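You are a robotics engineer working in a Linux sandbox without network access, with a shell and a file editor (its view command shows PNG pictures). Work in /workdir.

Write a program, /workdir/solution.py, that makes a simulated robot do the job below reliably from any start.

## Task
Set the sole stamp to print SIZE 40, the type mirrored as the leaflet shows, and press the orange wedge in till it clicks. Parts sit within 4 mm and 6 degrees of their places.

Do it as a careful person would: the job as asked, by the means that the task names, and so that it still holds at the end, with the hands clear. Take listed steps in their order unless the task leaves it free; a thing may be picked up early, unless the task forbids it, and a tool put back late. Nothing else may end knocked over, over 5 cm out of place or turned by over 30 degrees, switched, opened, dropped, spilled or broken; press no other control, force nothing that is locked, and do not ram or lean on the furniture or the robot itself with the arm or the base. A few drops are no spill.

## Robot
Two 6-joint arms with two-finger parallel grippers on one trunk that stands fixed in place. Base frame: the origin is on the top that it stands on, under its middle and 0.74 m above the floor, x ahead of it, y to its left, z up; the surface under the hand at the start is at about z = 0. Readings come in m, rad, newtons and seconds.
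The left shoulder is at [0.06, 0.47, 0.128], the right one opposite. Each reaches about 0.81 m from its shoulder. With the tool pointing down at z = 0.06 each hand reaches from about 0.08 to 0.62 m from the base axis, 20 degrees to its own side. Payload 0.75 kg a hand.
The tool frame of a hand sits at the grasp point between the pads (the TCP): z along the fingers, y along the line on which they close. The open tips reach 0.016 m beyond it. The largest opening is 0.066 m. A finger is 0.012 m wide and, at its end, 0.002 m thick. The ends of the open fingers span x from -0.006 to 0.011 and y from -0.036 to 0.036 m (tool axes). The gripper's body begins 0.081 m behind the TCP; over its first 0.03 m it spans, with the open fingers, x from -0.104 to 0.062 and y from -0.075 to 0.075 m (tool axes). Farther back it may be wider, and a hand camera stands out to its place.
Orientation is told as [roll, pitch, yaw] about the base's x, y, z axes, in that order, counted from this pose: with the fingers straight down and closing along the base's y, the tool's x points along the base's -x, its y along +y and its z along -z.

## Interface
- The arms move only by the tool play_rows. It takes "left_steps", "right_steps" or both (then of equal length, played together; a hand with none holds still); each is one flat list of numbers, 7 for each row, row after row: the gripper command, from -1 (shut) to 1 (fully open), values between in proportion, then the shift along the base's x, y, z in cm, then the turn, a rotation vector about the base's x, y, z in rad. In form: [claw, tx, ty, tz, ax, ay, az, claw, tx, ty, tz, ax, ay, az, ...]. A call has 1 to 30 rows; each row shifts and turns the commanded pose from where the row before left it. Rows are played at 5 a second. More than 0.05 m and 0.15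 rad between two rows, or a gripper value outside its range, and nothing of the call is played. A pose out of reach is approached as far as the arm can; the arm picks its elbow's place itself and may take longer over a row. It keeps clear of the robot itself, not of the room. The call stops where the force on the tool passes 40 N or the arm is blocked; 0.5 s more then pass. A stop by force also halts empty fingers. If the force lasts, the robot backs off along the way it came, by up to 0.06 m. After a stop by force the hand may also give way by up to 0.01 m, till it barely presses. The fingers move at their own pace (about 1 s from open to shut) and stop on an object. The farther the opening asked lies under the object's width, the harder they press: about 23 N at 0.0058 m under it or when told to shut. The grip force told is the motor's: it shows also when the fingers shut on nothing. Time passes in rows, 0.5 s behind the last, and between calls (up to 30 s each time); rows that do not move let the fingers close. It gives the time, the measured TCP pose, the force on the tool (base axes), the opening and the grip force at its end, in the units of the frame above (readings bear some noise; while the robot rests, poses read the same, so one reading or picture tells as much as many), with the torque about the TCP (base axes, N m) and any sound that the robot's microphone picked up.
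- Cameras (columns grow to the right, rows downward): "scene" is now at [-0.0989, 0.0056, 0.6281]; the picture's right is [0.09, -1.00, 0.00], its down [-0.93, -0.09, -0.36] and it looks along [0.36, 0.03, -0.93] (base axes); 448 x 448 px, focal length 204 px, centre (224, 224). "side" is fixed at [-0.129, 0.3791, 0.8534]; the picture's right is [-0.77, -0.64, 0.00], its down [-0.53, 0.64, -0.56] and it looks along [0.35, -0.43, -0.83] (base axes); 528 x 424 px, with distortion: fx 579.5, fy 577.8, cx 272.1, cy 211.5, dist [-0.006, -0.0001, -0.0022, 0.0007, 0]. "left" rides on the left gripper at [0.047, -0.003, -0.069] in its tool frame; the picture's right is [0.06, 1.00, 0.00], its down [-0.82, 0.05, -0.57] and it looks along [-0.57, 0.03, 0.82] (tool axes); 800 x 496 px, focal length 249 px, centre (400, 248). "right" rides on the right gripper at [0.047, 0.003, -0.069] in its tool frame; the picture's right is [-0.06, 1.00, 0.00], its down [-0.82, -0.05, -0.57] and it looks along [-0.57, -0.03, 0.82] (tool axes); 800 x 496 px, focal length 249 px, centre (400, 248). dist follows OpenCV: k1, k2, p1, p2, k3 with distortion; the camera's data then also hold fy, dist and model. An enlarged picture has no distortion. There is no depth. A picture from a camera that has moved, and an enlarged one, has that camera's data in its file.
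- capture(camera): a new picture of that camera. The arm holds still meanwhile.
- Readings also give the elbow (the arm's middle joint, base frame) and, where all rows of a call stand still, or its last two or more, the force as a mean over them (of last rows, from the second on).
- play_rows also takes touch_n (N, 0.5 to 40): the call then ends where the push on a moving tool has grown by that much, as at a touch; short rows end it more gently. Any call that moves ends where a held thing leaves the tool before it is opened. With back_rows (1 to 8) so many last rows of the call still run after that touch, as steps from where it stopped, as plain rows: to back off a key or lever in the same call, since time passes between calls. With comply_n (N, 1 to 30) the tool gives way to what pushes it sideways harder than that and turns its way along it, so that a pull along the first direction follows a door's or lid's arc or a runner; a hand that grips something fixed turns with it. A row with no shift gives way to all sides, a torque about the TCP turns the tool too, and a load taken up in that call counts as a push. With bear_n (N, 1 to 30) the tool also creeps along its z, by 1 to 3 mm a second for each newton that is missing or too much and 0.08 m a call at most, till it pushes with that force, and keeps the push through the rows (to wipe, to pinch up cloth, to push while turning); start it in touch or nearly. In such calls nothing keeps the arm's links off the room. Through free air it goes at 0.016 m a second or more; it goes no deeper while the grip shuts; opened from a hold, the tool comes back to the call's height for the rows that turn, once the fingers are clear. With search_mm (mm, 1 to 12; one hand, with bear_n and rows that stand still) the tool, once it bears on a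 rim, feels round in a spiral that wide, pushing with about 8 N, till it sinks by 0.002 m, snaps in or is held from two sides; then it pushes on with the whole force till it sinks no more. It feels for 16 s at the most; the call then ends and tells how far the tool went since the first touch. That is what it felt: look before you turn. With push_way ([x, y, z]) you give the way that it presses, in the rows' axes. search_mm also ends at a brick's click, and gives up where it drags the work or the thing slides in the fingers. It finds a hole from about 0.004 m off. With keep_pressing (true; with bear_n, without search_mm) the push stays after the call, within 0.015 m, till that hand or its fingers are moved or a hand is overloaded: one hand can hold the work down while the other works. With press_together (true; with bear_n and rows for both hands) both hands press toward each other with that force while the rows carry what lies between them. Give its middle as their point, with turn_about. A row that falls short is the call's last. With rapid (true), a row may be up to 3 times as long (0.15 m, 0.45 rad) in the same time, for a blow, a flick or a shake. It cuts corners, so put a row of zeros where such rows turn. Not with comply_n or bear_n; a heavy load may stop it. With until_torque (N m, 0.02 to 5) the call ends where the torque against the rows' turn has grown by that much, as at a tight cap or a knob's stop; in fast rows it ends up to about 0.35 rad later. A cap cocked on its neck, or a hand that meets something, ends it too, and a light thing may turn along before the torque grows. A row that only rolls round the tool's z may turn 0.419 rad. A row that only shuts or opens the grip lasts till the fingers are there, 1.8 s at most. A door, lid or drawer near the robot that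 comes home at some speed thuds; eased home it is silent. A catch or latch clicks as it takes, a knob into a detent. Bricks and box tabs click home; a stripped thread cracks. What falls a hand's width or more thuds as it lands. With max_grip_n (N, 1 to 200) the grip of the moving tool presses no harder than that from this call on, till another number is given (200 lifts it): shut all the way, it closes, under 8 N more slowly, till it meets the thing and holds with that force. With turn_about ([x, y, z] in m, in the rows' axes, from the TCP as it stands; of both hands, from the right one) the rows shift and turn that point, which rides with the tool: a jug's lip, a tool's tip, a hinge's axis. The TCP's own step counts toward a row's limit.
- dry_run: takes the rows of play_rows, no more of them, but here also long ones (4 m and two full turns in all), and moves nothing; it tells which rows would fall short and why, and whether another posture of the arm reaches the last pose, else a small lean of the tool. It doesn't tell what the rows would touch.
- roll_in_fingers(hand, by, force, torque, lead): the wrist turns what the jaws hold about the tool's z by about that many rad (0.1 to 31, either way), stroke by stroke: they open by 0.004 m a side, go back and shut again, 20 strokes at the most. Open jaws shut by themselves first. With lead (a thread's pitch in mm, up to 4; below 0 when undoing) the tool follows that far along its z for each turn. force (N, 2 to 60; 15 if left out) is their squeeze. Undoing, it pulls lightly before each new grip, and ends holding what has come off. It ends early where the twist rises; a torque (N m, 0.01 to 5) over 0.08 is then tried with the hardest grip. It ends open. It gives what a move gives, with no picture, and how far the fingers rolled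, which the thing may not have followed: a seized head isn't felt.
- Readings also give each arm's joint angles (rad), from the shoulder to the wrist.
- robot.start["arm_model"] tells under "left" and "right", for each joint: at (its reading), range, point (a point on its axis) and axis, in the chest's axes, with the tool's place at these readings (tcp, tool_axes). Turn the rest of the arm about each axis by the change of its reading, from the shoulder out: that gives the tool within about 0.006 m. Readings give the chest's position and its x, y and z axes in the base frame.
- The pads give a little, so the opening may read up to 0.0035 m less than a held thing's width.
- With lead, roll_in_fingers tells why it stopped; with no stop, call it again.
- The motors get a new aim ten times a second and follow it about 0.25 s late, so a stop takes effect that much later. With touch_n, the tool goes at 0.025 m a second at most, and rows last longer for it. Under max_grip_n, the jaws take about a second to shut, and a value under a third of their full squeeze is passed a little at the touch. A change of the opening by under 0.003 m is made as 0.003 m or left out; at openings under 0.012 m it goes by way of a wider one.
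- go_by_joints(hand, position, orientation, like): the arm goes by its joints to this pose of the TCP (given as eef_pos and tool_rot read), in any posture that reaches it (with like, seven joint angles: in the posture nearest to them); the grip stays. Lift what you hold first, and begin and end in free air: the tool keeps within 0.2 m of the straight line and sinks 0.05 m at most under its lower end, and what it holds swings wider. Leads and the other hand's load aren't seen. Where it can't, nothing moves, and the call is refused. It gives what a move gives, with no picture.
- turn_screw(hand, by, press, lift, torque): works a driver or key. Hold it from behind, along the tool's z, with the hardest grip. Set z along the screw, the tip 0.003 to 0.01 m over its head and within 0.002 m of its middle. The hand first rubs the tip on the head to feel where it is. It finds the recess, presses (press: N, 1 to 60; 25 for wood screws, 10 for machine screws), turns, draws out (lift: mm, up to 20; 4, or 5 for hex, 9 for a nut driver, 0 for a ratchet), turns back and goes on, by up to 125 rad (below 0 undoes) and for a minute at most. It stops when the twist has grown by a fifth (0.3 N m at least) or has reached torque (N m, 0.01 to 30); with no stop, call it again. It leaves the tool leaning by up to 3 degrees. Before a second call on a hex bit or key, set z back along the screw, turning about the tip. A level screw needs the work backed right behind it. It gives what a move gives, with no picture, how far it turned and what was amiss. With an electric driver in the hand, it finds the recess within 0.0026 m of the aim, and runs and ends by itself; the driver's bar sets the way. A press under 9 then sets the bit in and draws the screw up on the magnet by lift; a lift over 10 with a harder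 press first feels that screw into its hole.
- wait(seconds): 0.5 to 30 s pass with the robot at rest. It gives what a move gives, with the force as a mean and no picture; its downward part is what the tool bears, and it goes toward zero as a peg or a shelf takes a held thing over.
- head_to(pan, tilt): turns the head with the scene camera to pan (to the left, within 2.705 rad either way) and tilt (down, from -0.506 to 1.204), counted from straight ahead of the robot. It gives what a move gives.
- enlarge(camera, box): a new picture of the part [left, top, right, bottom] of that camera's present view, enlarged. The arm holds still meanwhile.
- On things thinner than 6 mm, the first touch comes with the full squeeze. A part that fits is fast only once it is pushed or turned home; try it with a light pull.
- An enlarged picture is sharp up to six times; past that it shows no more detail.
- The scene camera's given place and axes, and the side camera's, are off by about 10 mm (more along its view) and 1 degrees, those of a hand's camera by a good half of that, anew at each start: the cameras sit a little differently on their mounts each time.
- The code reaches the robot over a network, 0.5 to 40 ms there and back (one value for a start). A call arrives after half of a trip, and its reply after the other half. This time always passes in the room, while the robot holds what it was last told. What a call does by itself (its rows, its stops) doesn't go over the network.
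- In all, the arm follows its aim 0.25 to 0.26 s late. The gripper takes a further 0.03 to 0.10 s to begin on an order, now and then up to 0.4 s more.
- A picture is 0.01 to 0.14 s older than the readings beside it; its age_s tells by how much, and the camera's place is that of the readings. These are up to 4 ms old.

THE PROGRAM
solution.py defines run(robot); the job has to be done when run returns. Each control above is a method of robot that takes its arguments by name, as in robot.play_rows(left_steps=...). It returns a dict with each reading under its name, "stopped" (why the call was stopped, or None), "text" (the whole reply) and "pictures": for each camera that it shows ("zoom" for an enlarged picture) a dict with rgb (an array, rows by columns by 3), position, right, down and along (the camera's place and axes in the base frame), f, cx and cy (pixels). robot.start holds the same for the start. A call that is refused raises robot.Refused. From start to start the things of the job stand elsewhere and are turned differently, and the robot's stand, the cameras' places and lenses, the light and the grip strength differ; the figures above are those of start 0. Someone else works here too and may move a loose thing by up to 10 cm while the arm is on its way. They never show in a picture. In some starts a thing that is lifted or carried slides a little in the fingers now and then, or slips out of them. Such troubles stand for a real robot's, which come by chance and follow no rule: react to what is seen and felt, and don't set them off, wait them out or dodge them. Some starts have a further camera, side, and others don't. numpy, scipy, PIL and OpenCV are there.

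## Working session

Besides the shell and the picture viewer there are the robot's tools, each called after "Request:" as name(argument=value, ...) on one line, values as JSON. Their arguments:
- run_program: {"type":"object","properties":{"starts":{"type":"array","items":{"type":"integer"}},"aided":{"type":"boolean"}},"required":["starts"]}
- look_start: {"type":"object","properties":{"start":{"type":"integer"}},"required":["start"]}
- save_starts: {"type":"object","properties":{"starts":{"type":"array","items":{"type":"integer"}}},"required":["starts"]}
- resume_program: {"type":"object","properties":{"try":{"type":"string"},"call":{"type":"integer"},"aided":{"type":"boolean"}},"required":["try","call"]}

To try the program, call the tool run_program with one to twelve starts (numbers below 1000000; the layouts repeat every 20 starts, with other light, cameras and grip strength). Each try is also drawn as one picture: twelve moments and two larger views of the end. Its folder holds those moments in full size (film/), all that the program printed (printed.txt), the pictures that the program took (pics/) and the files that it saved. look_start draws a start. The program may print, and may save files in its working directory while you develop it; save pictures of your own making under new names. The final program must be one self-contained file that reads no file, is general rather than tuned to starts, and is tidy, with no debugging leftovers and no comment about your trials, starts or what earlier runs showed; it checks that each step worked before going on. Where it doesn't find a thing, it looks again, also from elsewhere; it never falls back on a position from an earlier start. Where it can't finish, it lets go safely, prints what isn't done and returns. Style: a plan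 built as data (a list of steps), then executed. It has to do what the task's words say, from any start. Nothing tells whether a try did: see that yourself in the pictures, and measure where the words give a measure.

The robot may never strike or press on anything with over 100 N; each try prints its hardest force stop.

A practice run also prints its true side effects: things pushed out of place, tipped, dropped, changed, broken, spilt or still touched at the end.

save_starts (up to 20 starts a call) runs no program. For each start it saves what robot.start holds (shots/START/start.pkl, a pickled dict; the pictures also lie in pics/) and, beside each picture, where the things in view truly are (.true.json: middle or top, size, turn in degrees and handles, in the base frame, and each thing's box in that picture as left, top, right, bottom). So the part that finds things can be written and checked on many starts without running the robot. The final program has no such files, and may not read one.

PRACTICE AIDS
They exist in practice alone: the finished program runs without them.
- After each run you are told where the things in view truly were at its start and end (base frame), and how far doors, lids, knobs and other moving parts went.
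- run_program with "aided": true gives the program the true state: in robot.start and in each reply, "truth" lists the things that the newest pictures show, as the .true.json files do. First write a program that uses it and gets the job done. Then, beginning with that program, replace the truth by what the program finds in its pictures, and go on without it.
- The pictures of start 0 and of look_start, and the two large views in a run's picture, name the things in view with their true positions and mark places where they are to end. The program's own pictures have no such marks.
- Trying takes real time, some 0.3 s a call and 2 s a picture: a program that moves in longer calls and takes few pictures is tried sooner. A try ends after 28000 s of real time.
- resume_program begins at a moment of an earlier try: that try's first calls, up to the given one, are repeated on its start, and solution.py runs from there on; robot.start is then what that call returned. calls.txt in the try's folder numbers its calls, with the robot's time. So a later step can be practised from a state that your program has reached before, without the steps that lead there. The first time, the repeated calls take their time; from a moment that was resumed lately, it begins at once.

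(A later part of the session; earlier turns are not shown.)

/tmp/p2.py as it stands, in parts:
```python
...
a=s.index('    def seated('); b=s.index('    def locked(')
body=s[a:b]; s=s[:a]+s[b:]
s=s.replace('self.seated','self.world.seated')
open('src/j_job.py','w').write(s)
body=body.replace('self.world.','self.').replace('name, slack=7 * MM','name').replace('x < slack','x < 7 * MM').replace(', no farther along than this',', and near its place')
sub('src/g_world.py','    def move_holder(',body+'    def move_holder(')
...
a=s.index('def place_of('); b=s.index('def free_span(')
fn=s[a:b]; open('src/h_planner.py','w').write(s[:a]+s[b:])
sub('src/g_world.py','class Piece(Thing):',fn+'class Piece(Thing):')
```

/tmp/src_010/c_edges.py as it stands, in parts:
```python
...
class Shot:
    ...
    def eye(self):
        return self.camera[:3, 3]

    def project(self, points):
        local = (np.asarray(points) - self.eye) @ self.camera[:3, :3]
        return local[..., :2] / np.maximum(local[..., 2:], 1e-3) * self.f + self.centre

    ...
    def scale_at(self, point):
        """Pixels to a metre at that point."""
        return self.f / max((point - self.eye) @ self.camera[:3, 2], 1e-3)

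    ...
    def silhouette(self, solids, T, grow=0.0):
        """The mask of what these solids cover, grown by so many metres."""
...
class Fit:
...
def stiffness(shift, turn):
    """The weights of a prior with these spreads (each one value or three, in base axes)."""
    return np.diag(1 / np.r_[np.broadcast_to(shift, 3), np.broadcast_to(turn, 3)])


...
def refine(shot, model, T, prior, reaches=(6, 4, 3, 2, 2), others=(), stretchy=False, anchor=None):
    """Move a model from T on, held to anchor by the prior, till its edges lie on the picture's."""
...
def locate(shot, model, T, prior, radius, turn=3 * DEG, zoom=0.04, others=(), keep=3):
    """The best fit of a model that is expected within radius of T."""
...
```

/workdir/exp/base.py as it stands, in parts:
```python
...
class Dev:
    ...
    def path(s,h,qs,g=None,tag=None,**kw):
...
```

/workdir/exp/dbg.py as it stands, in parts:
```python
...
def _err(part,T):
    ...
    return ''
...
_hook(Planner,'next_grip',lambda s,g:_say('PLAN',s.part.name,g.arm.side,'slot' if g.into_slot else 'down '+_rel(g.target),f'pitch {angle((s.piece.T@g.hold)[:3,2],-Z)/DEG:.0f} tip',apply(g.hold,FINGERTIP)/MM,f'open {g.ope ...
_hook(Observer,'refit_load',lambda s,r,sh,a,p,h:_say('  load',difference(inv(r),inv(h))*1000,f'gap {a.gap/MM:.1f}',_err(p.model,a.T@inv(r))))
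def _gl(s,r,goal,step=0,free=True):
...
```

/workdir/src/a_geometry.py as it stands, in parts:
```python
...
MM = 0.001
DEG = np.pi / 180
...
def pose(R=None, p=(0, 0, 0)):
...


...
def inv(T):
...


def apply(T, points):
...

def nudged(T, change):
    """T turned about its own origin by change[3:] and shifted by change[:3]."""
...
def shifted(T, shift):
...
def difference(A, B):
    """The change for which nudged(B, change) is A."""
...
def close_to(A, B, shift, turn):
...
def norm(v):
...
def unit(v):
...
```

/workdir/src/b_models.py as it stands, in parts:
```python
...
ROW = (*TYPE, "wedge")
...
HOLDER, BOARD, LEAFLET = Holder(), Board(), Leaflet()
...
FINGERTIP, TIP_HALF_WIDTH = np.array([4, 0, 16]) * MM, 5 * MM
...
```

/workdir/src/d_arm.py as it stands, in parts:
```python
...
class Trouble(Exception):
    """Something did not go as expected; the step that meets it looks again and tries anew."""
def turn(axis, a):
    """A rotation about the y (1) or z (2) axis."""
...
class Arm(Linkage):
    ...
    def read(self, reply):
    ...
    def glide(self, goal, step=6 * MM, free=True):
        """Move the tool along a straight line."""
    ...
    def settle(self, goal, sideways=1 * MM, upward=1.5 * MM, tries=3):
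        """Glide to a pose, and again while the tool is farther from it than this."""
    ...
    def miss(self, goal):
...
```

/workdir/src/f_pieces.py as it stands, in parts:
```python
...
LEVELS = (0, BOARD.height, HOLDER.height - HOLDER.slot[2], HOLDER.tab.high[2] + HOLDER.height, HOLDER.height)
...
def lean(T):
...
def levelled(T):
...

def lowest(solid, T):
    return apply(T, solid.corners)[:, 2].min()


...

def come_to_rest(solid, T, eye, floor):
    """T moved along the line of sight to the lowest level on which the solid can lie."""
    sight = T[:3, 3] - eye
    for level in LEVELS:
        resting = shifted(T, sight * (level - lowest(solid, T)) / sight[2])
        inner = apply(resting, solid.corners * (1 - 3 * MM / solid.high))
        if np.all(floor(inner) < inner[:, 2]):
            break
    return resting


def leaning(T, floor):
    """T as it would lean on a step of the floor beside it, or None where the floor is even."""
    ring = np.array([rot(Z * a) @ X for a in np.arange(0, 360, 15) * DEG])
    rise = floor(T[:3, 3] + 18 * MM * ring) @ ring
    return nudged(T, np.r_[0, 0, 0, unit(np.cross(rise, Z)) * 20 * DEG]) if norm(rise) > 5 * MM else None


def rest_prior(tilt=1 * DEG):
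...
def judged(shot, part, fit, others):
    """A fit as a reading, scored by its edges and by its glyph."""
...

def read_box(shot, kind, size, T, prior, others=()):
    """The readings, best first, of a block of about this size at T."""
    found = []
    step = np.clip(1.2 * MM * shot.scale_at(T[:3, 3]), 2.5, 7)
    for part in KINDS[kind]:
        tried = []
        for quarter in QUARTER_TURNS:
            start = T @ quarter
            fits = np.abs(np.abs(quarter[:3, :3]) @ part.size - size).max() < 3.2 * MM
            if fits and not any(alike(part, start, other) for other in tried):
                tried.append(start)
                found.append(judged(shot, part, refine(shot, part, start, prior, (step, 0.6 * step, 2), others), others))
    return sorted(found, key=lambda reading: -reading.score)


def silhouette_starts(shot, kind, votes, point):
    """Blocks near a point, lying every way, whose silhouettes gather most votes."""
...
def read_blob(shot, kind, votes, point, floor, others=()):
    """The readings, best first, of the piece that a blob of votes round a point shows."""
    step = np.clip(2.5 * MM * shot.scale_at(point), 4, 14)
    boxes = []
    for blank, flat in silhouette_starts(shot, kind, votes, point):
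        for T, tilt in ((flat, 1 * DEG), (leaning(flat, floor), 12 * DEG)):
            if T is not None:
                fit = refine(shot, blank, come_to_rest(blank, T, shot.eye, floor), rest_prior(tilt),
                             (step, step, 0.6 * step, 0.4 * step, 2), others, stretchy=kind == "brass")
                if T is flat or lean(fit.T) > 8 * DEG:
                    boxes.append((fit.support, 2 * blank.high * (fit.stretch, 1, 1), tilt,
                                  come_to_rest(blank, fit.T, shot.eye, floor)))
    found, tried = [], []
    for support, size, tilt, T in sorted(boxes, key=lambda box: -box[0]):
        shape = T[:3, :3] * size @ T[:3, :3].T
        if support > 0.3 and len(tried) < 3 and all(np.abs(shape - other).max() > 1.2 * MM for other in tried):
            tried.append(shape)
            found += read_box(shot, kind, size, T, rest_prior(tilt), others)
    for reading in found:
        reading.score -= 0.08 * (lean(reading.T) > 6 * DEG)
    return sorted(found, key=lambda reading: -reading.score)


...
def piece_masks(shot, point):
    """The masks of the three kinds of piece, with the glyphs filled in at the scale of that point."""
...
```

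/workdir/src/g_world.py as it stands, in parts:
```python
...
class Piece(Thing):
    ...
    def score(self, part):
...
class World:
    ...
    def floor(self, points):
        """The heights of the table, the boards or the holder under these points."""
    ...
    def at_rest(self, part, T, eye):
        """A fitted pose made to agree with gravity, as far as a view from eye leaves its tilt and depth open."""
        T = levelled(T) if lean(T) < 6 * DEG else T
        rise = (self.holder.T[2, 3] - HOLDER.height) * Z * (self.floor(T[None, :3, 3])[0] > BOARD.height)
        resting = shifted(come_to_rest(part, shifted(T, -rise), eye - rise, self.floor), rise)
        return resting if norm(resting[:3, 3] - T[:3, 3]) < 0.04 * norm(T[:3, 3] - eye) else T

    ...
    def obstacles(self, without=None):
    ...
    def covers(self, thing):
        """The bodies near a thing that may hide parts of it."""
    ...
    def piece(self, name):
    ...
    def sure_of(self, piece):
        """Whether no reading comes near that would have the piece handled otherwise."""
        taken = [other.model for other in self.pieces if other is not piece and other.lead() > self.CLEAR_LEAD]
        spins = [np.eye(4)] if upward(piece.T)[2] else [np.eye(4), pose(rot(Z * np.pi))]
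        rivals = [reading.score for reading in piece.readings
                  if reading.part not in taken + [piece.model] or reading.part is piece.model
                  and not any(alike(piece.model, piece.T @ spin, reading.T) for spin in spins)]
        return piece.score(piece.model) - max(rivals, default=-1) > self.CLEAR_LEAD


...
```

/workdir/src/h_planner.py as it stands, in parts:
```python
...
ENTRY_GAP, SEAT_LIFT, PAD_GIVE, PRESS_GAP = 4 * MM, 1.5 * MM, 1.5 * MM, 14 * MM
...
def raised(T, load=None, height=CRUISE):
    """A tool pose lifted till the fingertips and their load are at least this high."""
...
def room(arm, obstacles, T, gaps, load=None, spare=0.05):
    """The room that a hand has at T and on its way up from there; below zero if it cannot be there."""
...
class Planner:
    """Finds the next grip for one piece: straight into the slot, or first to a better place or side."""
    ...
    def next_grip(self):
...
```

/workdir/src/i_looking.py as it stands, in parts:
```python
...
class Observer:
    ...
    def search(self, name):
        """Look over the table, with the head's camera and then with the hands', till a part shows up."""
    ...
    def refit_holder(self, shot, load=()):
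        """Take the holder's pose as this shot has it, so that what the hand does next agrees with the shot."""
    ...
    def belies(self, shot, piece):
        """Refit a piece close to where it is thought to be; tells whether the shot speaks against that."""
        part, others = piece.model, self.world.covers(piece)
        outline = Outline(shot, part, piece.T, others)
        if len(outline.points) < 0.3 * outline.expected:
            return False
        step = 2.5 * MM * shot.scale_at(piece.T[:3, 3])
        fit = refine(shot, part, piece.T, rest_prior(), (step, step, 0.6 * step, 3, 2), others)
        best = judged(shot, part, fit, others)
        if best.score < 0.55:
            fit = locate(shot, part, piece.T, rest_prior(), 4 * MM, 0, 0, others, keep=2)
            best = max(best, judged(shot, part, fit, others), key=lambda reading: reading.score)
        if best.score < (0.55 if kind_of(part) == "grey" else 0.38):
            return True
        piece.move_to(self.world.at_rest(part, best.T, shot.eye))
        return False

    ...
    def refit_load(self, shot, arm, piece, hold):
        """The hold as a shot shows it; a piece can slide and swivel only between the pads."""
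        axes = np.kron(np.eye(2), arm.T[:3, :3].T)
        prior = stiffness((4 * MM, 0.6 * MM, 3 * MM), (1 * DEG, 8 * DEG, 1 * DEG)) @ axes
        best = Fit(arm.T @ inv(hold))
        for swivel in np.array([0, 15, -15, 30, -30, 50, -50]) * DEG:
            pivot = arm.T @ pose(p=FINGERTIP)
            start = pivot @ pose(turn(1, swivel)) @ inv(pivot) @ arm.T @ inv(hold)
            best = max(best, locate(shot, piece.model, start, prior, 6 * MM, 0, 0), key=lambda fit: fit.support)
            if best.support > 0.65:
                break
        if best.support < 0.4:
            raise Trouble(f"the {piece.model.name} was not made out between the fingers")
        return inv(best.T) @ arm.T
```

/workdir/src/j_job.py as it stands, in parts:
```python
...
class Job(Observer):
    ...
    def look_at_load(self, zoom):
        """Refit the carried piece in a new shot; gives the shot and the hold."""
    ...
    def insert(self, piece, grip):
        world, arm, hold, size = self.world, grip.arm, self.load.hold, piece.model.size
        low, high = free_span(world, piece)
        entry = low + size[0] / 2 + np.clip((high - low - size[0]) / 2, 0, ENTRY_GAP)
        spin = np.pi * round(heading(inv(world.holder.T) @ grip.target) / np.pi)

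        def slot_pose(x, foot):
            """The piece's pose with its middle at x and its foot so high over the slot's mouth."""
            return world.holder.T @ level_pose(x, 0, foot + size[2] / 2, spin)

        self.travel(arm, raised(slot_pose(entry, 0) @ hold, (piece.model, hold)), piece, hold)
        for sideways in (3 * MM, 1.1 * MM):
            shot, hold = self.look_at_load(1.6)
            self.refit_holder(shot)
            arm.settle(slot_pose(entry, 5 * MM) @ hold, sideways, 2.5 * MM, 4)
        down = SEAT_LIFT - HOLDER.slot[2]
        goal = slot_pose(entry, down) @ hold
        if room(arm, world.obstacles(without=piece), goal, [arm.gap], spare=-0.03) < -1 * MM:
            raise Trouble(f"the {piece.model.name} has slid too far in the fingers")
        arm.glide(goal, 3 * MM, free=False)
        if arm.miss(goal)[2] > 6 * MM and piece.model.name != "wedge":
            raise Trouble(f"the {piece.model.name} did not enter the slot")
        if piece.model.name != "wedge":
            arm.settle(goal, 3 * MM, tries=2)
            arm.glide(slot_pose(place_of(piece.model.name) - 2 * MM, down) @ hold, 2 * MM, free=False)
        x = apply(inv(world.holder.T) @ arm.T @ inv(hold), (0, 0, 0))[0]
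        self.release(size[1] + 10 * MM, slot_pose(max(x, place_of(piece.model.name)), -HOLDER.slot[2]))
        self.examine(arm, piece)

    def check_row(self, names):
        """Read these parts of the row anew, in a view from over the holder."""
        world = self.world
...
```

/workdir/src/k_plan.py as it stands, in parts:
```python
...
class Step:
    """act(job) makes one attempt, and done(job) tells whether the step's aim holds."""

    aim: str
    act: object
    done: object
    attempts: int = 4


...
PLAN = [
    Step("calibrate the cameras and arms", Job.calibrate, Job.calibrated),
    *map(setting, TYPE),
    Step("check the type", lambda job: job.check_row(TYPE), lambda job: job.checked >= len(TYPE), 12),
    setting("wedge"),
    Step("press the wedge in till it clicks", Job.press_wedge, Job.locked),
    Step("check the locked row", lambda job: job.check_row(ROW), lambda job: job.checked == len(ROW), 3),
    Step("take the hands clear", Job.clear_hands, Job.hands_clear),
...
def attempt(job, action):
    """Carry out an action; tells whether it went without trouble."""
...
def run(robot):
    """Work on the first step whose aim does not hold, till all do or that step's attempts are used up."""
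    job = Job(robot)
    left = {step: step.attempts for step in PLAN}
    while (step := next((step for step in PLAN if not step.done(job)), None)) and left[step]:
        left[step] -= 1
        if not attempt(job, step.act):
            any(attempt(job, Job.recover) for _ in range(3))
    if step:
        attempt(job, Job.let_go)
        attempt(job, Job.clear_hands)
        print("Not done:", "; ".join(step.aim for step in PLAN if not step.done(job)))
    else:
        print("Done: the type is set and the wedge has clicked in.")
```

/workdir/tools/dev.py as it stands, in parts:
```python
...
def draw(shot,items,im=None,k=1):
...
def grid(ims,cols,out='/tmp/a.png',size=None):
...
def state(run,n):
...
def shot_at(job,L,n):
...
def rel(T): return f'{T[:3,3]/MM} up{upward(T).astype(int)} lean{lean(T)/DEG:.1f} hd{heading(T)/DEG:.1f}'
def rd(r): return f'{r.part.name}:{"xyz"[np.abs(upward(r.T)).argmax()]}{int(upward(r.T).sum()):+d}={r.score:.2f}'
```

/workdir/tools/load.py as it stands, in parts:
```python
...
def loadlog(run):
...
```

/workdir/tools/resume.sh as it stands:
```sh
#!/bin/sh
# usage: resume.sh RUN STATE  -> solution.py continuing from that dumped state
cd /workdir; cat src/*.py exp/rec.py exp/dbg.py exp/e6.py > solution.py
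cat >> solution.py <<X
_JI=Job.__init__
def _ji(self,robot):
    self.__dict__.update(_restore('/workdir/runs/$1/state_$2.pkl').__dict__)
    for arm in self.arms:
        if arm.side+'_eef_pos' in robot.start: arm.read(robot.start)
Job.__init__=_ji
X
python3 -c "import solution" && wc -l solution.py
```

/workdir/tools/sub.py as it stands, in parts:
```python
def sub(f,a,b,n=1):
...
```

```bash
cd /workdir && cat > /tmp/r.py <<'E'
exec(open('/workdir/tools/dev.py').read())
run='runs/013_start25'; L=loadlog(run); job=state(run,137); world=job.world
shot,arm=shot_at(job,L,138); piece=world.piece('E'); kind='brass'
print([rd(r) for r in piece.readings])
others, prior = world.covers(piece), rest_prior(12 * DEG if lean(piece.T) > 5 * DEG else 1.5 * DEG)
fit = locate(shot, piece.model, piece.T, prior, 12 * MM, 8 * DEG, 0, others)
print(fit.support,rel(fit.T))
readings = read_box(shot, kind, piece.model.size, fit.T, prior, others); print([rd(r) for r in readings[:5]])
votes = 2 * piece_masks(shot, piece.T[:3, 3])[kind].astype(np.float32) - 1
for solid, T, _ in others: votes[shot.silhouette([solid], T) & isinstance(solid, Part)] = 0
r2=read_blob(shot, kind, votes, piece.T[:3, 3], world.floor, others); print([rd(r)+rel(r.T) for r in r2[:5]])
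st=silhouette_starts(shot, kind, votes, piece.T[:3,3])
im=draw(shot,[(piece.model,piece.T)]+[(r.part,r.T,(0,255,0)) for r in r2[:1]])
im2=draw(shot,[(b,T,(0,0,255)) for b,T in st[:12:2]]); 
sh2,_=shot_at(job,L,[e['n'] for e in L[36:46] if e['name']=='enlarge'][1])
print([ (e['n'],e['name']) for e in L[36:46]])
grid([im,im2,np.dstack([(votes*127+128).astype('u1')]*3),draw(sh2,[(piece.model,piece.T)])],2)
E
python3 /tmp/r.py
```

```text
['L:z+1=0.38', '7:y+1=0.35', '7:y-1=0.35', '7:z-1=0.35', '7:z-1=0.35', 'I:z-1=0.32', 'I:y+1=0.32', 'E:y-1=0.32', 'E:y+1=0.32', 'L:z+1=0.31', 'L:y+1=0.30', 'L:y-1=0.30', 'L:z-1=0.21', 'L:z-1=0.21', 'I:z+1=0.14', '7:z+1=0.13', 'E:z+1=0.12', 'E:z-1=0.10', 'E:z-1=0.10', 'E:z+1=0.08', 'L:z-1=0.04', 'L:z-1=0.04', '7:z-1=0.02', '7:z-1=0.02', 'E:z-1=0.01', 'E:z-1=0.01', '7:y-1=-0.03', '7:z+1=-0.03', '7:y+1=-0.05', 'L:y-1=-0.08', 'L:y+1=-0.08', 'I:z-1=-0.10', 'I:y+1=-0.12', 'I:z+1=-0.12', '7:z+1=-0.20', '7:z+1=-0.22', 'E:z+1=-0.26', 'E:y+1=-0.31', 'E:y-1=-0.34', 'L:z+1=-0.36', 'L:z+1=-0.39', 'E:z+1=-0.40']
0.4754097369162807 [ 320.25 -199.2    18.46] up[ 0 -1  0] lean40.3 hd-96.8
['E:y-1=0.11', 'E:y+1=0.11', 'L:y-1=0.10', 'L:y+1=0.10', '0:y-1=0.05']
['E:z+1=0.28[ 320.65 -198.48   20.71] up[0 0 1] lean5.2 hd80.1', '0:y+1=0.16[ 316.91 -197.77   17.65] up[0 1 0] lean6.6 hd-100.0', 'E:y+1=0.10[ 320.44 -198.38   21.27] up[0 1 0] lean8.4 hd-100.5', 'E:y-1=0.10[ 320.44 -198.38   21.27] up[ 0 -1  0] lean8.4 hd79.5', 'L:y+1=0.02[ 319.93 -197.67   20.63] up[0 1 0] lean8.1 hd-100.6']
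[(36, 'enlarge'), (37, 'play_rows'), (38, 'play_rows'), (39, 'enlarge'), (40, 'play_rows'), (41, 'play_rows'), (42, 'enlarge'), (43, 'enlarge'), (44, 'enlarge'), (45, 'enlarge')]
```

View /tmp/a.png

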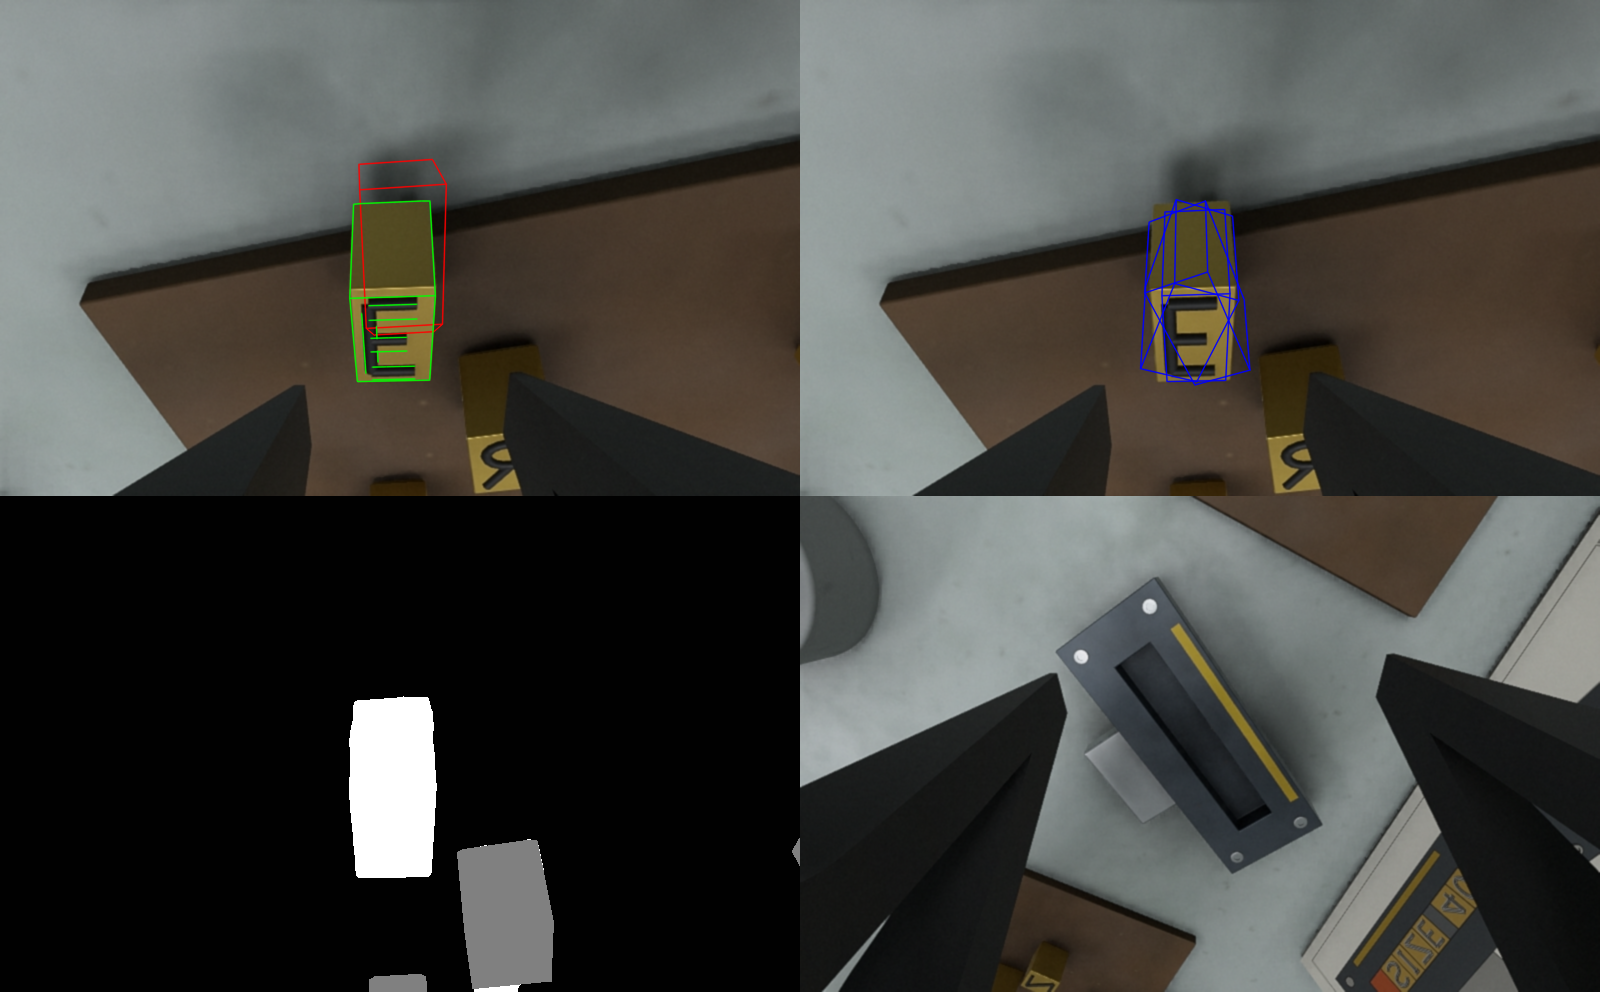

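```bash
cd /workdir && python3 - <<'E'
import sys; sys.path.insert(0,'tools')
from sub import sub
sub('src/f_pieces.py','''def come_to_rest(solid, T, eye, floor):
    """T moved along the line of sight to the lowest level on which the solid can lie."""
    sight = T[:3, 3] - eye
    for level in LEVELS:
        resting = shifted(T, sight * (level - lowest(solid, T)) / sight[2])
        inner = apply(resting, solid.corners * (1 - 3 * MM / solid.high))
        if np.all(floor(inner) < inner[:, 2]):
            break
    return resting
''','''def resting_poses(solid, T, eye, floor):
    """T moved along the line of sight to each level on which the solid can lie."""
    sight, found = T[:3, 3] - eye, []
    for level in LEVELS:
        resting = shifted(T, sight * (level - lowest(solid, T)) / sight[2])
        inner = apply(resting, solid.corners * (1 - 3 * MM / solid.high))
        under = floor(inner)
        if np.all(under < inner[:, 2]) and (not found or under.max() > level - 1 * MM):
            found.append(resting)
    return found or [T]


def come_to_rest(solid, T, eye, floor):
    return min(resting_poses(solid, T, eye, floor), key=lambda resting: norm(resting[:3, 3] - T[:3, 3]))
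''')
sub('src/f_pieces.py','''        for T, tilt in ((flat, 1 * DEG), (leaning(flat, floor), 12 * DEG)):
            if T is not None:
                fit = refine(shot, blank, come_to_rest(blank, T, shot.eye, floor), rest_prior(tilt),
                             (step, step, 0.6 * step, 0.4 * step, 2), others, stretchy=kind == "brass")
                if T is flat or lean(fit.T) > 8 * DEG:
                    boxes.append((fit.support, 2 * blank.high * (fit.stretch, 1, 1), tilt,
                                  come_to_rest(blank, fit.T, shot.eye, floor)))
''','''        starts = [(T, 1 * DEG) for T in resting_poses(blank, flat, shot.eye, floor)]
        starts += [(resting_poses(blank, T, shot.eye, floor)[0], 12 * DEG) for T in leaning(flat, floor)]
        for T, tilt in starts:
            fit = refine(shot, blank, T, rest_prior(tilt), (step, step, 0.6 * step, 0.4 * step, 2), others,
                         stretchy=kind == "brass")
            if tilt < 2 * DEG or lean(fit.T) > 8 * DEG:
                boxes.append((fit.support, 2 * blank.high * (fit.stretch, 1, 1), tilt,
                              come_to_rest(blank, fit.T, shot.eye, floor)))
''')
sub('src/f_pieces.py','''    """T as it would lean on a step of the floor beside it, or None where the floor is even."""''','''    """The poses in which a block at T would lean on a step of the floor beside it; none where that is even."""''')
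sub('src/f_pieces.py','''    return nudged(T, np.r_[0, 0, 0, unit(np.cross(rise, Z)) * 20 * DEG]) if norm(rise) > 5 * MM else None''','''    return [nudged(T, np.r_[0, 0, 0, unit(np.cross(rise, Z)) * 20 * DEG])] if norm(rise) > 5 * MM else []''')
sub('src/g_world.py','''        return piece.score(piece.model) - max(rivals, default=-1) > self.CLEAR_LEAD''','''        return piece.score(piece.model) - max([0.3, *rivals]) > self.CLEAR_LEAD''')
E
python3 /tmp/r.py | sed -n 4p; grep -n "slid too far" -B14 -A3 runs/013_start27/trace.txt | cut -c1-200
```

```text
['E:z+1=0.28[ 320.65 -198.48   20.71] up[0 0 1] lean5.2 hd80.1', '0:y+1=0.16[ 316.91 -197.77   17.65] up[0 1 0] lean6.6 hd-100.0', 'E:y+1=0.10[ 320.44 -198.38   21.27] up[0 1 0] lean8.4 hd-100.5', 'E:y-1=0.10[ 320.44 -198.38   21.27] up[ 0 -1  0] lean8.4 hd79.5', 'L:y+1=0.02[ 319.93 -197.67   20.63] up[0 1 0] lean8.1 hd-100.6']
148-[187]   contact glide miss [ 0.8  0.6  0.7 -4.1 -8.7 -2.8] F [ 1.  -1.5  4.3]
149-[188]   gap 35.9 asked 36 force 0.0
150-[189] PLAN I left slot pitch 20 tip [-1.  0.  3.] open 36 cost 2.2
151-[192] examined I [379.7 -47.4  13. ] up[0 0 1] lean0.0 hd-3.6 I:z+1=0.84 7:z+1=0.19 I:z-1=0.04 moved [-1.1 -0.   0.   0.   0.   1.4] ERR[-0.3 -0.4  0. ] tilt 0/0 
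152-[193]   settled [-0.2  0.3  0.2 -3.4  2.8 -2.3]
153-[194]   contact glide miss [-0.2 -0.3 -0.1 -2.2 -3.8 -2.8] F [ 1.8 -0.8  2.8]
154-[194]   settled [-0.2 -0.3 -0.1 -2.2 -3.8 -2.8]
155-[195]   gap 20.9 asked 0 force 33.0
156-[198]   load [ -3.7  -0.1   0.    2.2 431.2  -3.5] gap 20.9 ERR[ 4.4 -0.4 -1.9] tilt 25/0
157-[198]   holder moved [ 0.5  0.5 -0.3 -0.8 -1.3  0.8]
158-[199]   settled [-1.1 -1.7 -0.4 -3.2  5.1  4.5]
159-[200]   load [ -1.5   0.1   1.2  -0.8 209.1  -0.1] gap 20.9 ERR[ 7.2  0.3 -0.4] tilt 12/25
160-[200]   holder moved [ 0.4  0.1  0.1 -5.3  0.6  2.3]
161-[201]   settled [-0.2  0.2 -0.1  0.4 -4.3  0.9]
162:[201] TROUBLE the I has slid too far in the fingers
163-[201] LETGO ('I', 0.0209)
164-[202]   gap 20.9 asked 0 force 33.0
165-[204]   contact glide miss [ 0.5 -1.9 -0.8 -4.7  0.1  0.7] F [ 1.4 -1.1  2.2]
```

```bash
cd /workdir && cat >> /tmp/r.py <<'E'
step = np.clip(2.5 * MM * shot.scale_at(piece.T[:3,3]), 4, 14)
for blank,flat in st:
    for T in resting_poses(blank,flat,shot.eye,world.floor):
        fit=refine(shot, blank, T, rest_prior(1*DEG), (step, step, 0.6 * step, 0.4 * step, 2), others, stretchy=True)
        print(rel(T),'->',rel(fit.T),round(fit.support,2),2*blank.high*(fit.stretch,1,1)/MM)
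E
python3 /tmp/r.py | tail -n +6
cat > /tmp/r2.py <<'E'
exec(open('/workdir/tools/dev.py').read())
run='runs/013_start27'; L=loadlog(run); job=state(run,197); world=job.world
piece=world.piece('I'); grip=Planner(world,job.arms,piece).next_grip(); hold=grip.hold
ims=[]
for n in (198,200):
    shot,arm=shot_at(job,L,n)
    axes = np.kron(np.eye(2), arm.T[:3, :3].T)
    prior = stiffness((4 * MM, 0.6 * MM, 3 * MM), (1 * DEG, 8 * DEG, 1 * DEG)) @ axes
    fits=[]
    for swivel in np.array([0, 15, -15, 30, -30, 50, -50]) * DEG:
        pivot = arm.T @ pose(p=FINGERTIP)
        start = pivot @ pose(turn(1, swivel)) @ inv(pivot) @ arm.T @ inv(hold)
        f=locate(shot, piece.model, start, prior, 6 * MM, 0, 0); fits.append(f)
        print(n,round(swivel/DEG),round(f.support,2),round(f.seen,2),round(judged(shot,piece.model,f,[]).score,2),difference(f.T,arm.T@inv(hold))*1000)
    b=max(fits,key=lambda f:f.support)
    c=shot.project(b.T[:3,3]).astype(int)*3
    for it in ([],[(piece.model,arm.T@inv(hold))],[(piece.model,fits[0].T)],[(piece.model,b.T)]):
        ims.append(draw(shot,it,k=3)[c[1]-200:c[1]+200,c[0]-170:c[0]+170])
grid(ims,4)
E
python3 /tmp/r2.py
```

```text
[ 319.3  -198.82   21.  ] up[0 0 1] lean0.0 hd80.0 -> [ 317.86 -198.     18.01] up[0 0 1] lean3.5 hd79.9 0.75 [14.46 22.   26.  ]
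[ 320.33 -199.     21.  ] up[0 0 1] lean0.0 hd100.0 -> [ 319.04 -198.68   19.29] up[0 0 1] lean1.1 hd80.8 0.59 [15.23 22.   26.  ]
[ 320.68 -197.37   21.  ] up[0 0 1] lean0.0 hd60.0 -> [ 319.16 -197.97   19.28] up[0 0 1] lean1.1 hd79.7 0.66 [14.83 22.   26.  ]
[ 316.81 -197.5    19.  ] up[0 1 0] lean0.0 hd80.0 -> [ 317.09 -197.8    17.82] up[0 1 0] lean5.9 hd80.1 0.88 [14.69 22.   26.  ]
[ 317.52 -199.39   19.  ] up[0 1 0] lean0.0 hd100.0 -> [ 317.32 -199.17   18.42] up[0 1 0] lean3.8 hd86.7 0.38 [14.34 22.   26.  ]
[ 318.06 -196.86   19.  ] up[0 1 0] lean0.0 hd60.0 -> [ 317.13 -197.55   17.82] up[0 1 0] lean6.0 hd80.0 0.64 [15.08 22.   26.  ]
198 0 0.59 0.71 0.5 [ 2.36 -0.01  1.76  4.59  1.04  6.21]
198 15 0.51 0.74 -0.32 [  3.84  -0.05   0.94  12.59 249.18   4.69]
198 -15 0.59 0.71 0.5 [ 2.36 -0.02  1.79  4.22 -1.41  5.13]
198 30 0.6 0.69 0.46 [  3.64  -0.22   1.33  14.88 434.82   3.2 ]
198 -30 0.41 0.71 -0.49 [   3.69    0.11    6.44  -33.05 -633.32    3.79]
198 50 0.47 0.65 0.25 [  0.78  -0.86   3.2   29.21 781.43   4.59]
198 -50 0.19 0.72 -0.43 [   3.41   -0.15    3.58  -29.81 -726.67   -1.51]
200 0 0.76 0.71 0.69 [ 0.    0.07  3.03 -4.03  7.05  1.55]
200 15 0.61 0.75 -0.18 [  2.35  -0.04   2.47  10.01 265.92   3.6 ]
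200 -15 0.64 0.71 0.57 [  2.06  -0.19   2.78  -7.01 -14.8   -5.28]
200 30 0.61 0.79 -0.45 [ -7.24   1.22   0.48  11.48 397.64  -2.  ]
200 -30 0.39 0.73 -0.08 [   1.85   -0.08    3.97  -23.56 -575.72    0.37]
200 50 0.6 0.87 -0.4 [ -7.21  -1.13   0.46   8.47 399.23  -2.09]
200 -50 0.42 0.76 -0.26 [   6.34   -0.14    4.16  -27.14 -673.35   -0.58]
```

View /tmp/a.png

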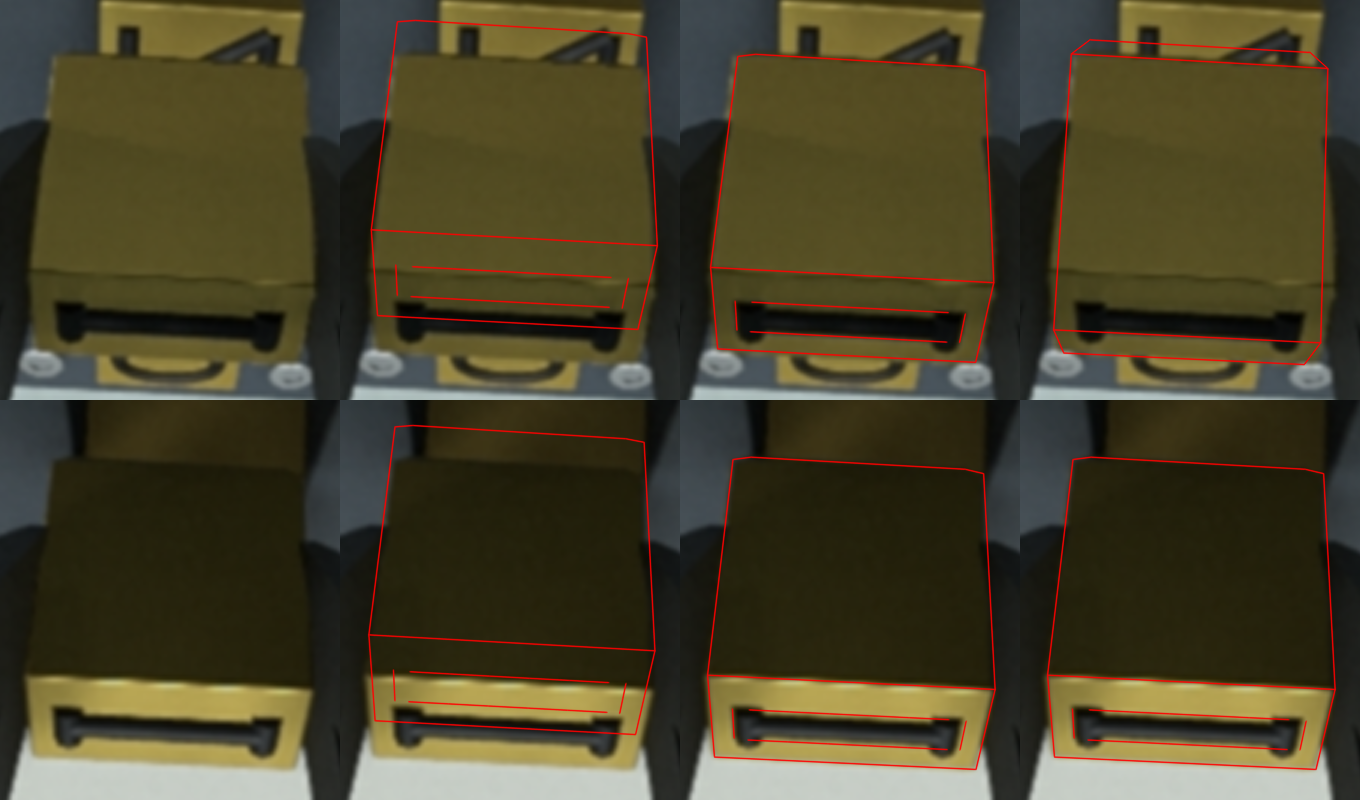

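```bash
cd /workdir && python3 - <<'E'
import sys; sys.path.insert(0,'tools')
from sub import sub
sub('src/f_pieces.py','''def read_box(shot, kind, size, T, prior, others=()):''','''def polished(shot, reading, others):
    """A weak reading after a wider search for its edges, where that betters it."""
    if reading.score > 0.55:
        return reading
    T = levelled(reading.T) if lean(reading.T) < 6 * DEG else reading.T
    fit = locate(shot, reading.part, T, rest_prior(), 4 * MM, 0, 0, others, keep=2)
    return max(reading, judged(shot, reading.part, fit, others), key=lambda reading: reading.score)


def read_box(shot, kind, size, T, prior, others=()):''')
sub('src/f_pieces.py','''            found += read_box(shot, kind, size, T, rest_prior(tilt), others)
''','''            readings = read_box(shot, kind, size, T, rest_prior(tilt), others)
            found += [polished(shot, reading, others) for reading in readings[:2]] + readings[2:]
''')
sub('src/i_looking.py','''        best = judged(shot, part, fit, others)
        if best.score < 0.55:
            fit = locate(shot, part, piece.T, rest_prior(), 4 * MM, 0, 0, others, keep=2)
            best = max(best, judged(shot, part, fit, others), key=lambda reading: reading.score)
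''','''        best = polished(shot, judged(shot, part, fit, others), others, piece.T)
''')
sub('src/f_pieces.py','''def polished(shot, reading, others):
    """A weak reading after a wider search for its edges, where that betters it."""
    if reading.score > 0.55:
        return reading
    T = levelled(reading.T) if lean(reading.T) < 6 * DEG else reading.T
    fit = locate(shot, reading.part, T, rest_prior(), 4 * MM, 0, 0, others, keep=2)''','''def polished(shot, reading, others, T):
    """A weak reading after a wider search for its edges round T, where that betters it."""
    if reading.score > 0.55:
        return reading
    fit = locate(shot, reading.part, steadied(T), rest_prior(), 4 * MM, 0, 0, others, keep=2)''')
sub('src/f_pieces.py','''[polished(shot, reading, others) for reading in readings[:2]]''','''[polished(shot, reading, others, reading.T) for reading in readings[:2]]''')
sub('src/f_pieces.py','''def lowest(solid, T):''','''def steadied(T):
    """T levelled, unless it leans more than a fit can be off."""
    return levelled(T) if lean(T) < 6 * DEG else T


def lowest(solid, T):''')
sub('src/g_world.py','''        T = levelled(T) if lean(T) < 6 * DEG else T
''','''        T = steadied(T)
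''')
sub('src/i_looking.py','''        best = Fit(arm.T @ inv(hold))
        for swivel in np.array([0, 15, -15, 30, -30, 50, -50]) * DEG:
            pivot = arm.T @ pose(p=FINGERTIP)
            start = pivot @ pose(turn(1, swivel)) @ inv(pivot) @ arm.T @ inv(hold)
            best = max(best, locate(shot, piece.model, start, prior, 6 * MM, 0, 0), key=lambda fit: fit.support)
            if best.support > 0.65:
                break
        if best.support < 0.4:
            raise Trouble(f"the {piece.model.name} was not made out between the fingers")
        return inv(best.T) @ arm.T''','''        held, pivot, readings = arm.T @ inv(hold), arm.T @ pose(p=FINGERTIP), []
        for swivel in np.array([0, 15, -15, 30, -30, 50, -50]) * DEG:
            start = pivot @ pose(turn(1, swivel)) @ inv(pivot) @ held
            readings.append(judged(shot, piece.model, locate(shot, piece.model, start, prior, 6 * MM, 0, 0), ()))
            readings[-1].score -= 0.15 * (not close_to(readings[-1].T, held, 0.02, 6 * DEG))
            if readings[-1].score > 0.55:
                break
        best = max(readings, key=lambda reading: reading.score)
        if best.score < 0.25:
            raise Trouble(f"the {piece.model.name} was not made out between the fingers")
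        return inv(best.T) @ arm.T''')
sub('src/j_job.py','''        for sideways in (3 * MM, 1.1 * MM):
            shot, hold = self.look_at_load(1.6)
            self.refit_holder(shot)
            arm.settle(slot_pose(entry, 5 * MM) @ hold, sideways, 2.5 * MM, 4)
        down = SEAT_LIFT - HOLDER.slot[2]
        goal = slot_pose(entry, down) @ hold
        if room(arm, world.obstacles(without=piece), goal, [arm.gap], spare=-0.03) < -1 * MM:
            raise Trouble(f"the {piece.model.name} has slid too far in the fingers")
        arm.glide(goal, 3 * MM, free=False)
        if arm.miss(goal)[2] > 6 * MM and piece.model.name != "wedge":
            raise Trouble(f"the {piece.model.name} did not enter the slot")
''','''        down = SEAT_LIFT - HOLDER.slot[2]
        for _ in range(4):
            for sideways in (3 * MM, 1.1 * MM):
                shot, hold = self.look_at_load(1.6)
                self.refit_holder(shot)
                arm.settle(slot_pose(entry, 5 * MM) @ hold, sideways, 2.5 * MM, 4)
            goal = slot_pose(entry, down) @ hold
            if room(arm, world.obstacles(without=piece), goal, [arm.gap], spare=-0.03) < -1 * MM:
                raise Trouble(f"the {piece.model.name} has slid too far in the fingers")
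            arm.glide(goal, 3 * MM, free=False)
            if arm.miss(goal)[2] < 6 * MM:
                break
            arm.glide(raised(goal, (piece.model, hold)))
        else:
            raise Trouble(f"the {piece.model.name} does not enter the slot")
''')
E
python3 /tmp/r.py | sed -n 4p; grep -h "load \[" runs/013*/trace.txt runs/010_start1/trace.txt | wc -l; grep -h -A1 "PLAN wedge.*slot" -A14 runs/013*/trace.txt runs/009*/trace.txt runs/010_start1/trace.txt | grep "contact glide" | cut -c1-120
```

```text
['E:z+1=0.70[ 321.38 -198.57   21.39] up[0 0 1] lean0.7 hd80.0', 'L:z+1=0.34[ 325.67 -199.38   26.78] up[0 0 1] lean0.9 hd80.1', '0:y+1=0.16[ 316.91 -197.77   17.65] up[0 1 0] lean6.6 hd-100.0', 'E:y+1=0.10[ 320.44 -198.38   21.27] up[0 1 0] lean8.4 hd-100.5', 'E:y-1=0.10[ 320.44 -198.38   21.27] up[ 0 -1  0] lean8.4 hd79.5']
112
[294]   contact glide miss [-0.6 -0.5  0.1 -1.5  0.6 -4.5] F [1.3 0.9 3.4]
[304]   contact glide miss [-0.9 -0.2  1.  -0.2 -1.  -6.1] F [ 0.4 -0.3  3.1]
[282]   contact glide miss [-0.7 -1.1 -1.5  2.4  3.9 -2.3] F [ 0.1 -1.3  2.9]
[291]   contact glide miss [-0.1 -0.6  1.4  3.3  2.4  0. ] F [ 0.4 -0.1  3.5]
[315]   contact glide miss [-0.3  0.   0.1 -1.7 -3.3 -1.3] F [ 0.7 -1.9  3.8]
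[324]   contact glide miss [-0.3 -0.5  0.2 -2.7  1.9  2.9] F [-0.4 -1.1  3.3]
[269]   contact glide miss [-0.4 -0.1  0.3  0.9  0.2  0.7] F [ 0.8 -0.5  3.7]
[276]   contact glide miss [ 0.3  0.7  0.2  3.1 -5.   2. ] F [-0.1 -0.9  2.6]
[218]   contact glide miss [-0.2 -0.6 -0.6 -2.6  4.1  2. ] F [ 0.7 -1.9  3.2]
[228]   contact glide miss [ 0.3  0.2  0.7 -0.7 -0.5 -8.6] F [-0.1 -2.2  5.2]
[262]   contact glide miss [ 0.   0.  -0.1  0.6 -0.6 -0.4] F [-0.5 -0.9  2.7]
[269]   contact glide miss [ 0.6  0.4  1.2  4.9 -1.1  0. ] F [ 0.2 -1.2  6.6]
[273]   contact glide miss [-0.6  0.3 -0.8  0.9  1.9  4. ] F [ 1.1 -0.2  2.7]
[280]   contact glide miss [ 0.5 -0.9 -0.   4.7  4.7  0.3] F [-4.9 15.1  0.4]
```

```bash
cd /workdir && grep -H "TROUBLE" runs/009*/trace.txt runs/010*/trace.txt runs/013*/trace.txt | grep -v "fell short\|no free way\|not as it should\|nowhere" | awk -F: '{c[$1]++; if(c[$1]<7) print}' | cut -c1-220; grep -H "  load" runs/009*/trace.txt runs/010*/trace.txt runs/013*/trace.txt | python3 -c "
import sys,re
for l in sys.stdin:
    m=re.search(r'load \[([^\]]*)\]',l); v=[float(x) for x in m.group(1).split()]
    if max(map(abs,v[:3]))>2.2 or max(map(abs,v[3:]))>60: print(l[:190].rstrip())
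"
```

```text
runs/009_start2/trace.txt:[104] TROUBLE the E is not where it was
runs/009_start6/trace.txt:[66] TROUBLE the 4 is not where it was
runs/009_start6/trace.txt:[71] TROUBLE the 4 is not where it was
runs/010_start3/trace.txt:[126] TROUBLE the fingers met something on their way down to the 4
runs/010_start3/trace.txt:[135] TROUBLE the fingers met something on their way down to the 4
runs/010_start3/trace.txt:[144] TROUBLE the fingers met something on their way down to the 4
runs/010_start5/trace.txt:[105] TROUBLE the left arm stopped: stopped in row 6 (left hand): the held thing left the tool; the commanded pose is now the measured one
runs/010_start7/trace.txt:[31] TROUBLE the right camera saw too few landmarks
runs/010_start7/trace.txt:[60] TROUBLE the right camera saw too few landmarks
runs/010_start7/trace.txt:[89] TROUBLE the right camera saw too few landmarks
runs/010_start7/trace.txt:[118] TROUBLE the right camera saw too few landmarks
runs/013_start23/trace.txt:[118] TROUBLE the left fingers do not hold their load as they should
runs/013_start25/trace.txt:[138] TROUBLE the E is not where it was
runs/013_start25/trace.txt:[158] TROUBLE the E did not enter the slot
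runs/013_start27/trace.txt:[201] TROUBLE the I has slid too far in the fingers
runs/013_start28/trace.txt:[151] TROUBLE the E did not enter the slot
runs/009_start6/trace.txt:[91]   load [   1.1    0.1   -1.9  -11.1 -151.4  -12.9] gap 21.2
runs/009_start6/trace.txt:[105]   load [  1.1  -0.   -3.1  -0.9 -16.7  -4.9] gap 21.2
runs/009_start6/trace.txt:[254]   load [  0.7  -0.   -0.9  -0.4 -62.7  -7.7] gap 20.9
runs/010_start1/trace.txt:[94]   load [-0.6  0.1 -2.4 -0.3 -0.2 -1.6] gap 20.7 ERR[ 0.9 -3.3 -0.3] tilt 0/1
runs/010_start1/trace.txt:[136]   load [-0.8  0.  -3.  -2.4  1.3  6.5] gap 16.3 ERR[-0.9 -1.8  0.5] tilt 90/89
runs/010_start3/trace.txt:[114]   load [ -0.6  -0.   -0.9   4.1 -82.4  -5.3] gap 21.0 ERR[ 2.1 -1.7 -0.2] tilt 4/1
runs/010_start4/trace.txt:[142]   load [   0.1    0.     0.9    0.9 -101.6    0.9] gap 21.1 ERR[-1.6 -1.8  0.2] tilt 5/6
runs/013_start23/trace.txt:[55]   load [   0.8    0.1    0.1    5.  -181.2   -2. ] gap 21.0 ERR[ 5.  -0.3  0.2] tilt 100/90
runs/013_start23/trace.txt:[211]   load [-1.7  0.1  3.3 -1.1 14.3  3.1] gap 21.0 ERR[ 3.4 -2.1 -4.2] tilt 0/1
runs/013_start23/trace.txt:[214]   load [  1.2  -0.1  -2.4   4.6 -16.6   2.4] gap 21.0 ERR[ 3.2 -1.9 -1.3] tilt 1/1
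runs/013_start25/trace.txt:[111]   load [ -0.5   0.1   2.6   2.1 -17.3  -4.4] gap 20.9 ERR[ 0.7  3.3 -1.8] tilt 1/0
runs/013_start27/trace.txt:[198]   load [ -3.7  -0.1   0.    2.2 431.2  -3.5] gap 20.9 ERR[ 4.4 -0.4 -1.9] tilt 25/0
runs/013_start27/trace.txt:[200]   load [ -1.5   0.1   1.2  -0.8 209.1  -0.1] gap 20.9 ERR[ 7.2  0.3 -0.4] tilt 12/25
```

```bash
cd /workdir && python3 - <<'E'
import sys; sys.path.insert(0,'tools')
from sub import sub
sub('src/k_plan.py','''    while (step := next((step for step in PLAN if not step.done(job)), None)) and left[step]:
        left[step] -= 1
        if not attempt(job, step.act):
            any(''','''    while (step := next((step for step in PLAN if not step.done(job)), None)) and left[step] > 0:
        left[step] -= 1
        if not attempt(job, step.act):
            left[step] -= 1
            any(''')
sub('src/k_plan.py','''    """act(job) makes one attempt, and done(job) tells whether the step's aim holds."""''','''    """act(job) makes one attempt, and done(job) tells whether the aim holds; a troubled attempt counts twice."""''')
sub('src/k_plan.py','''    attempts: int = 4''','''    attempts: int = 8''')
sub('src/k_plan.py','''job.checked == len(ROW), 3)''','''job.checked == len(ROW), 4)''')
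sub('exp/dbg.py',"""f'gap {a.gap/MM:.1f}',_err(p.model,a.T@inv(r))))""","""f'gap {a.gap/MM:.1f}',_err(p.model,a.T@inv(r)),'score %.2f'%judged(sh,p.model,refine(sh,p.model,a.T@inv(r),stiffness(1e-4,1e-3),(2,)),()).score))""")
E
tools/build.sh e6
```

```text
2272 solution.py
```

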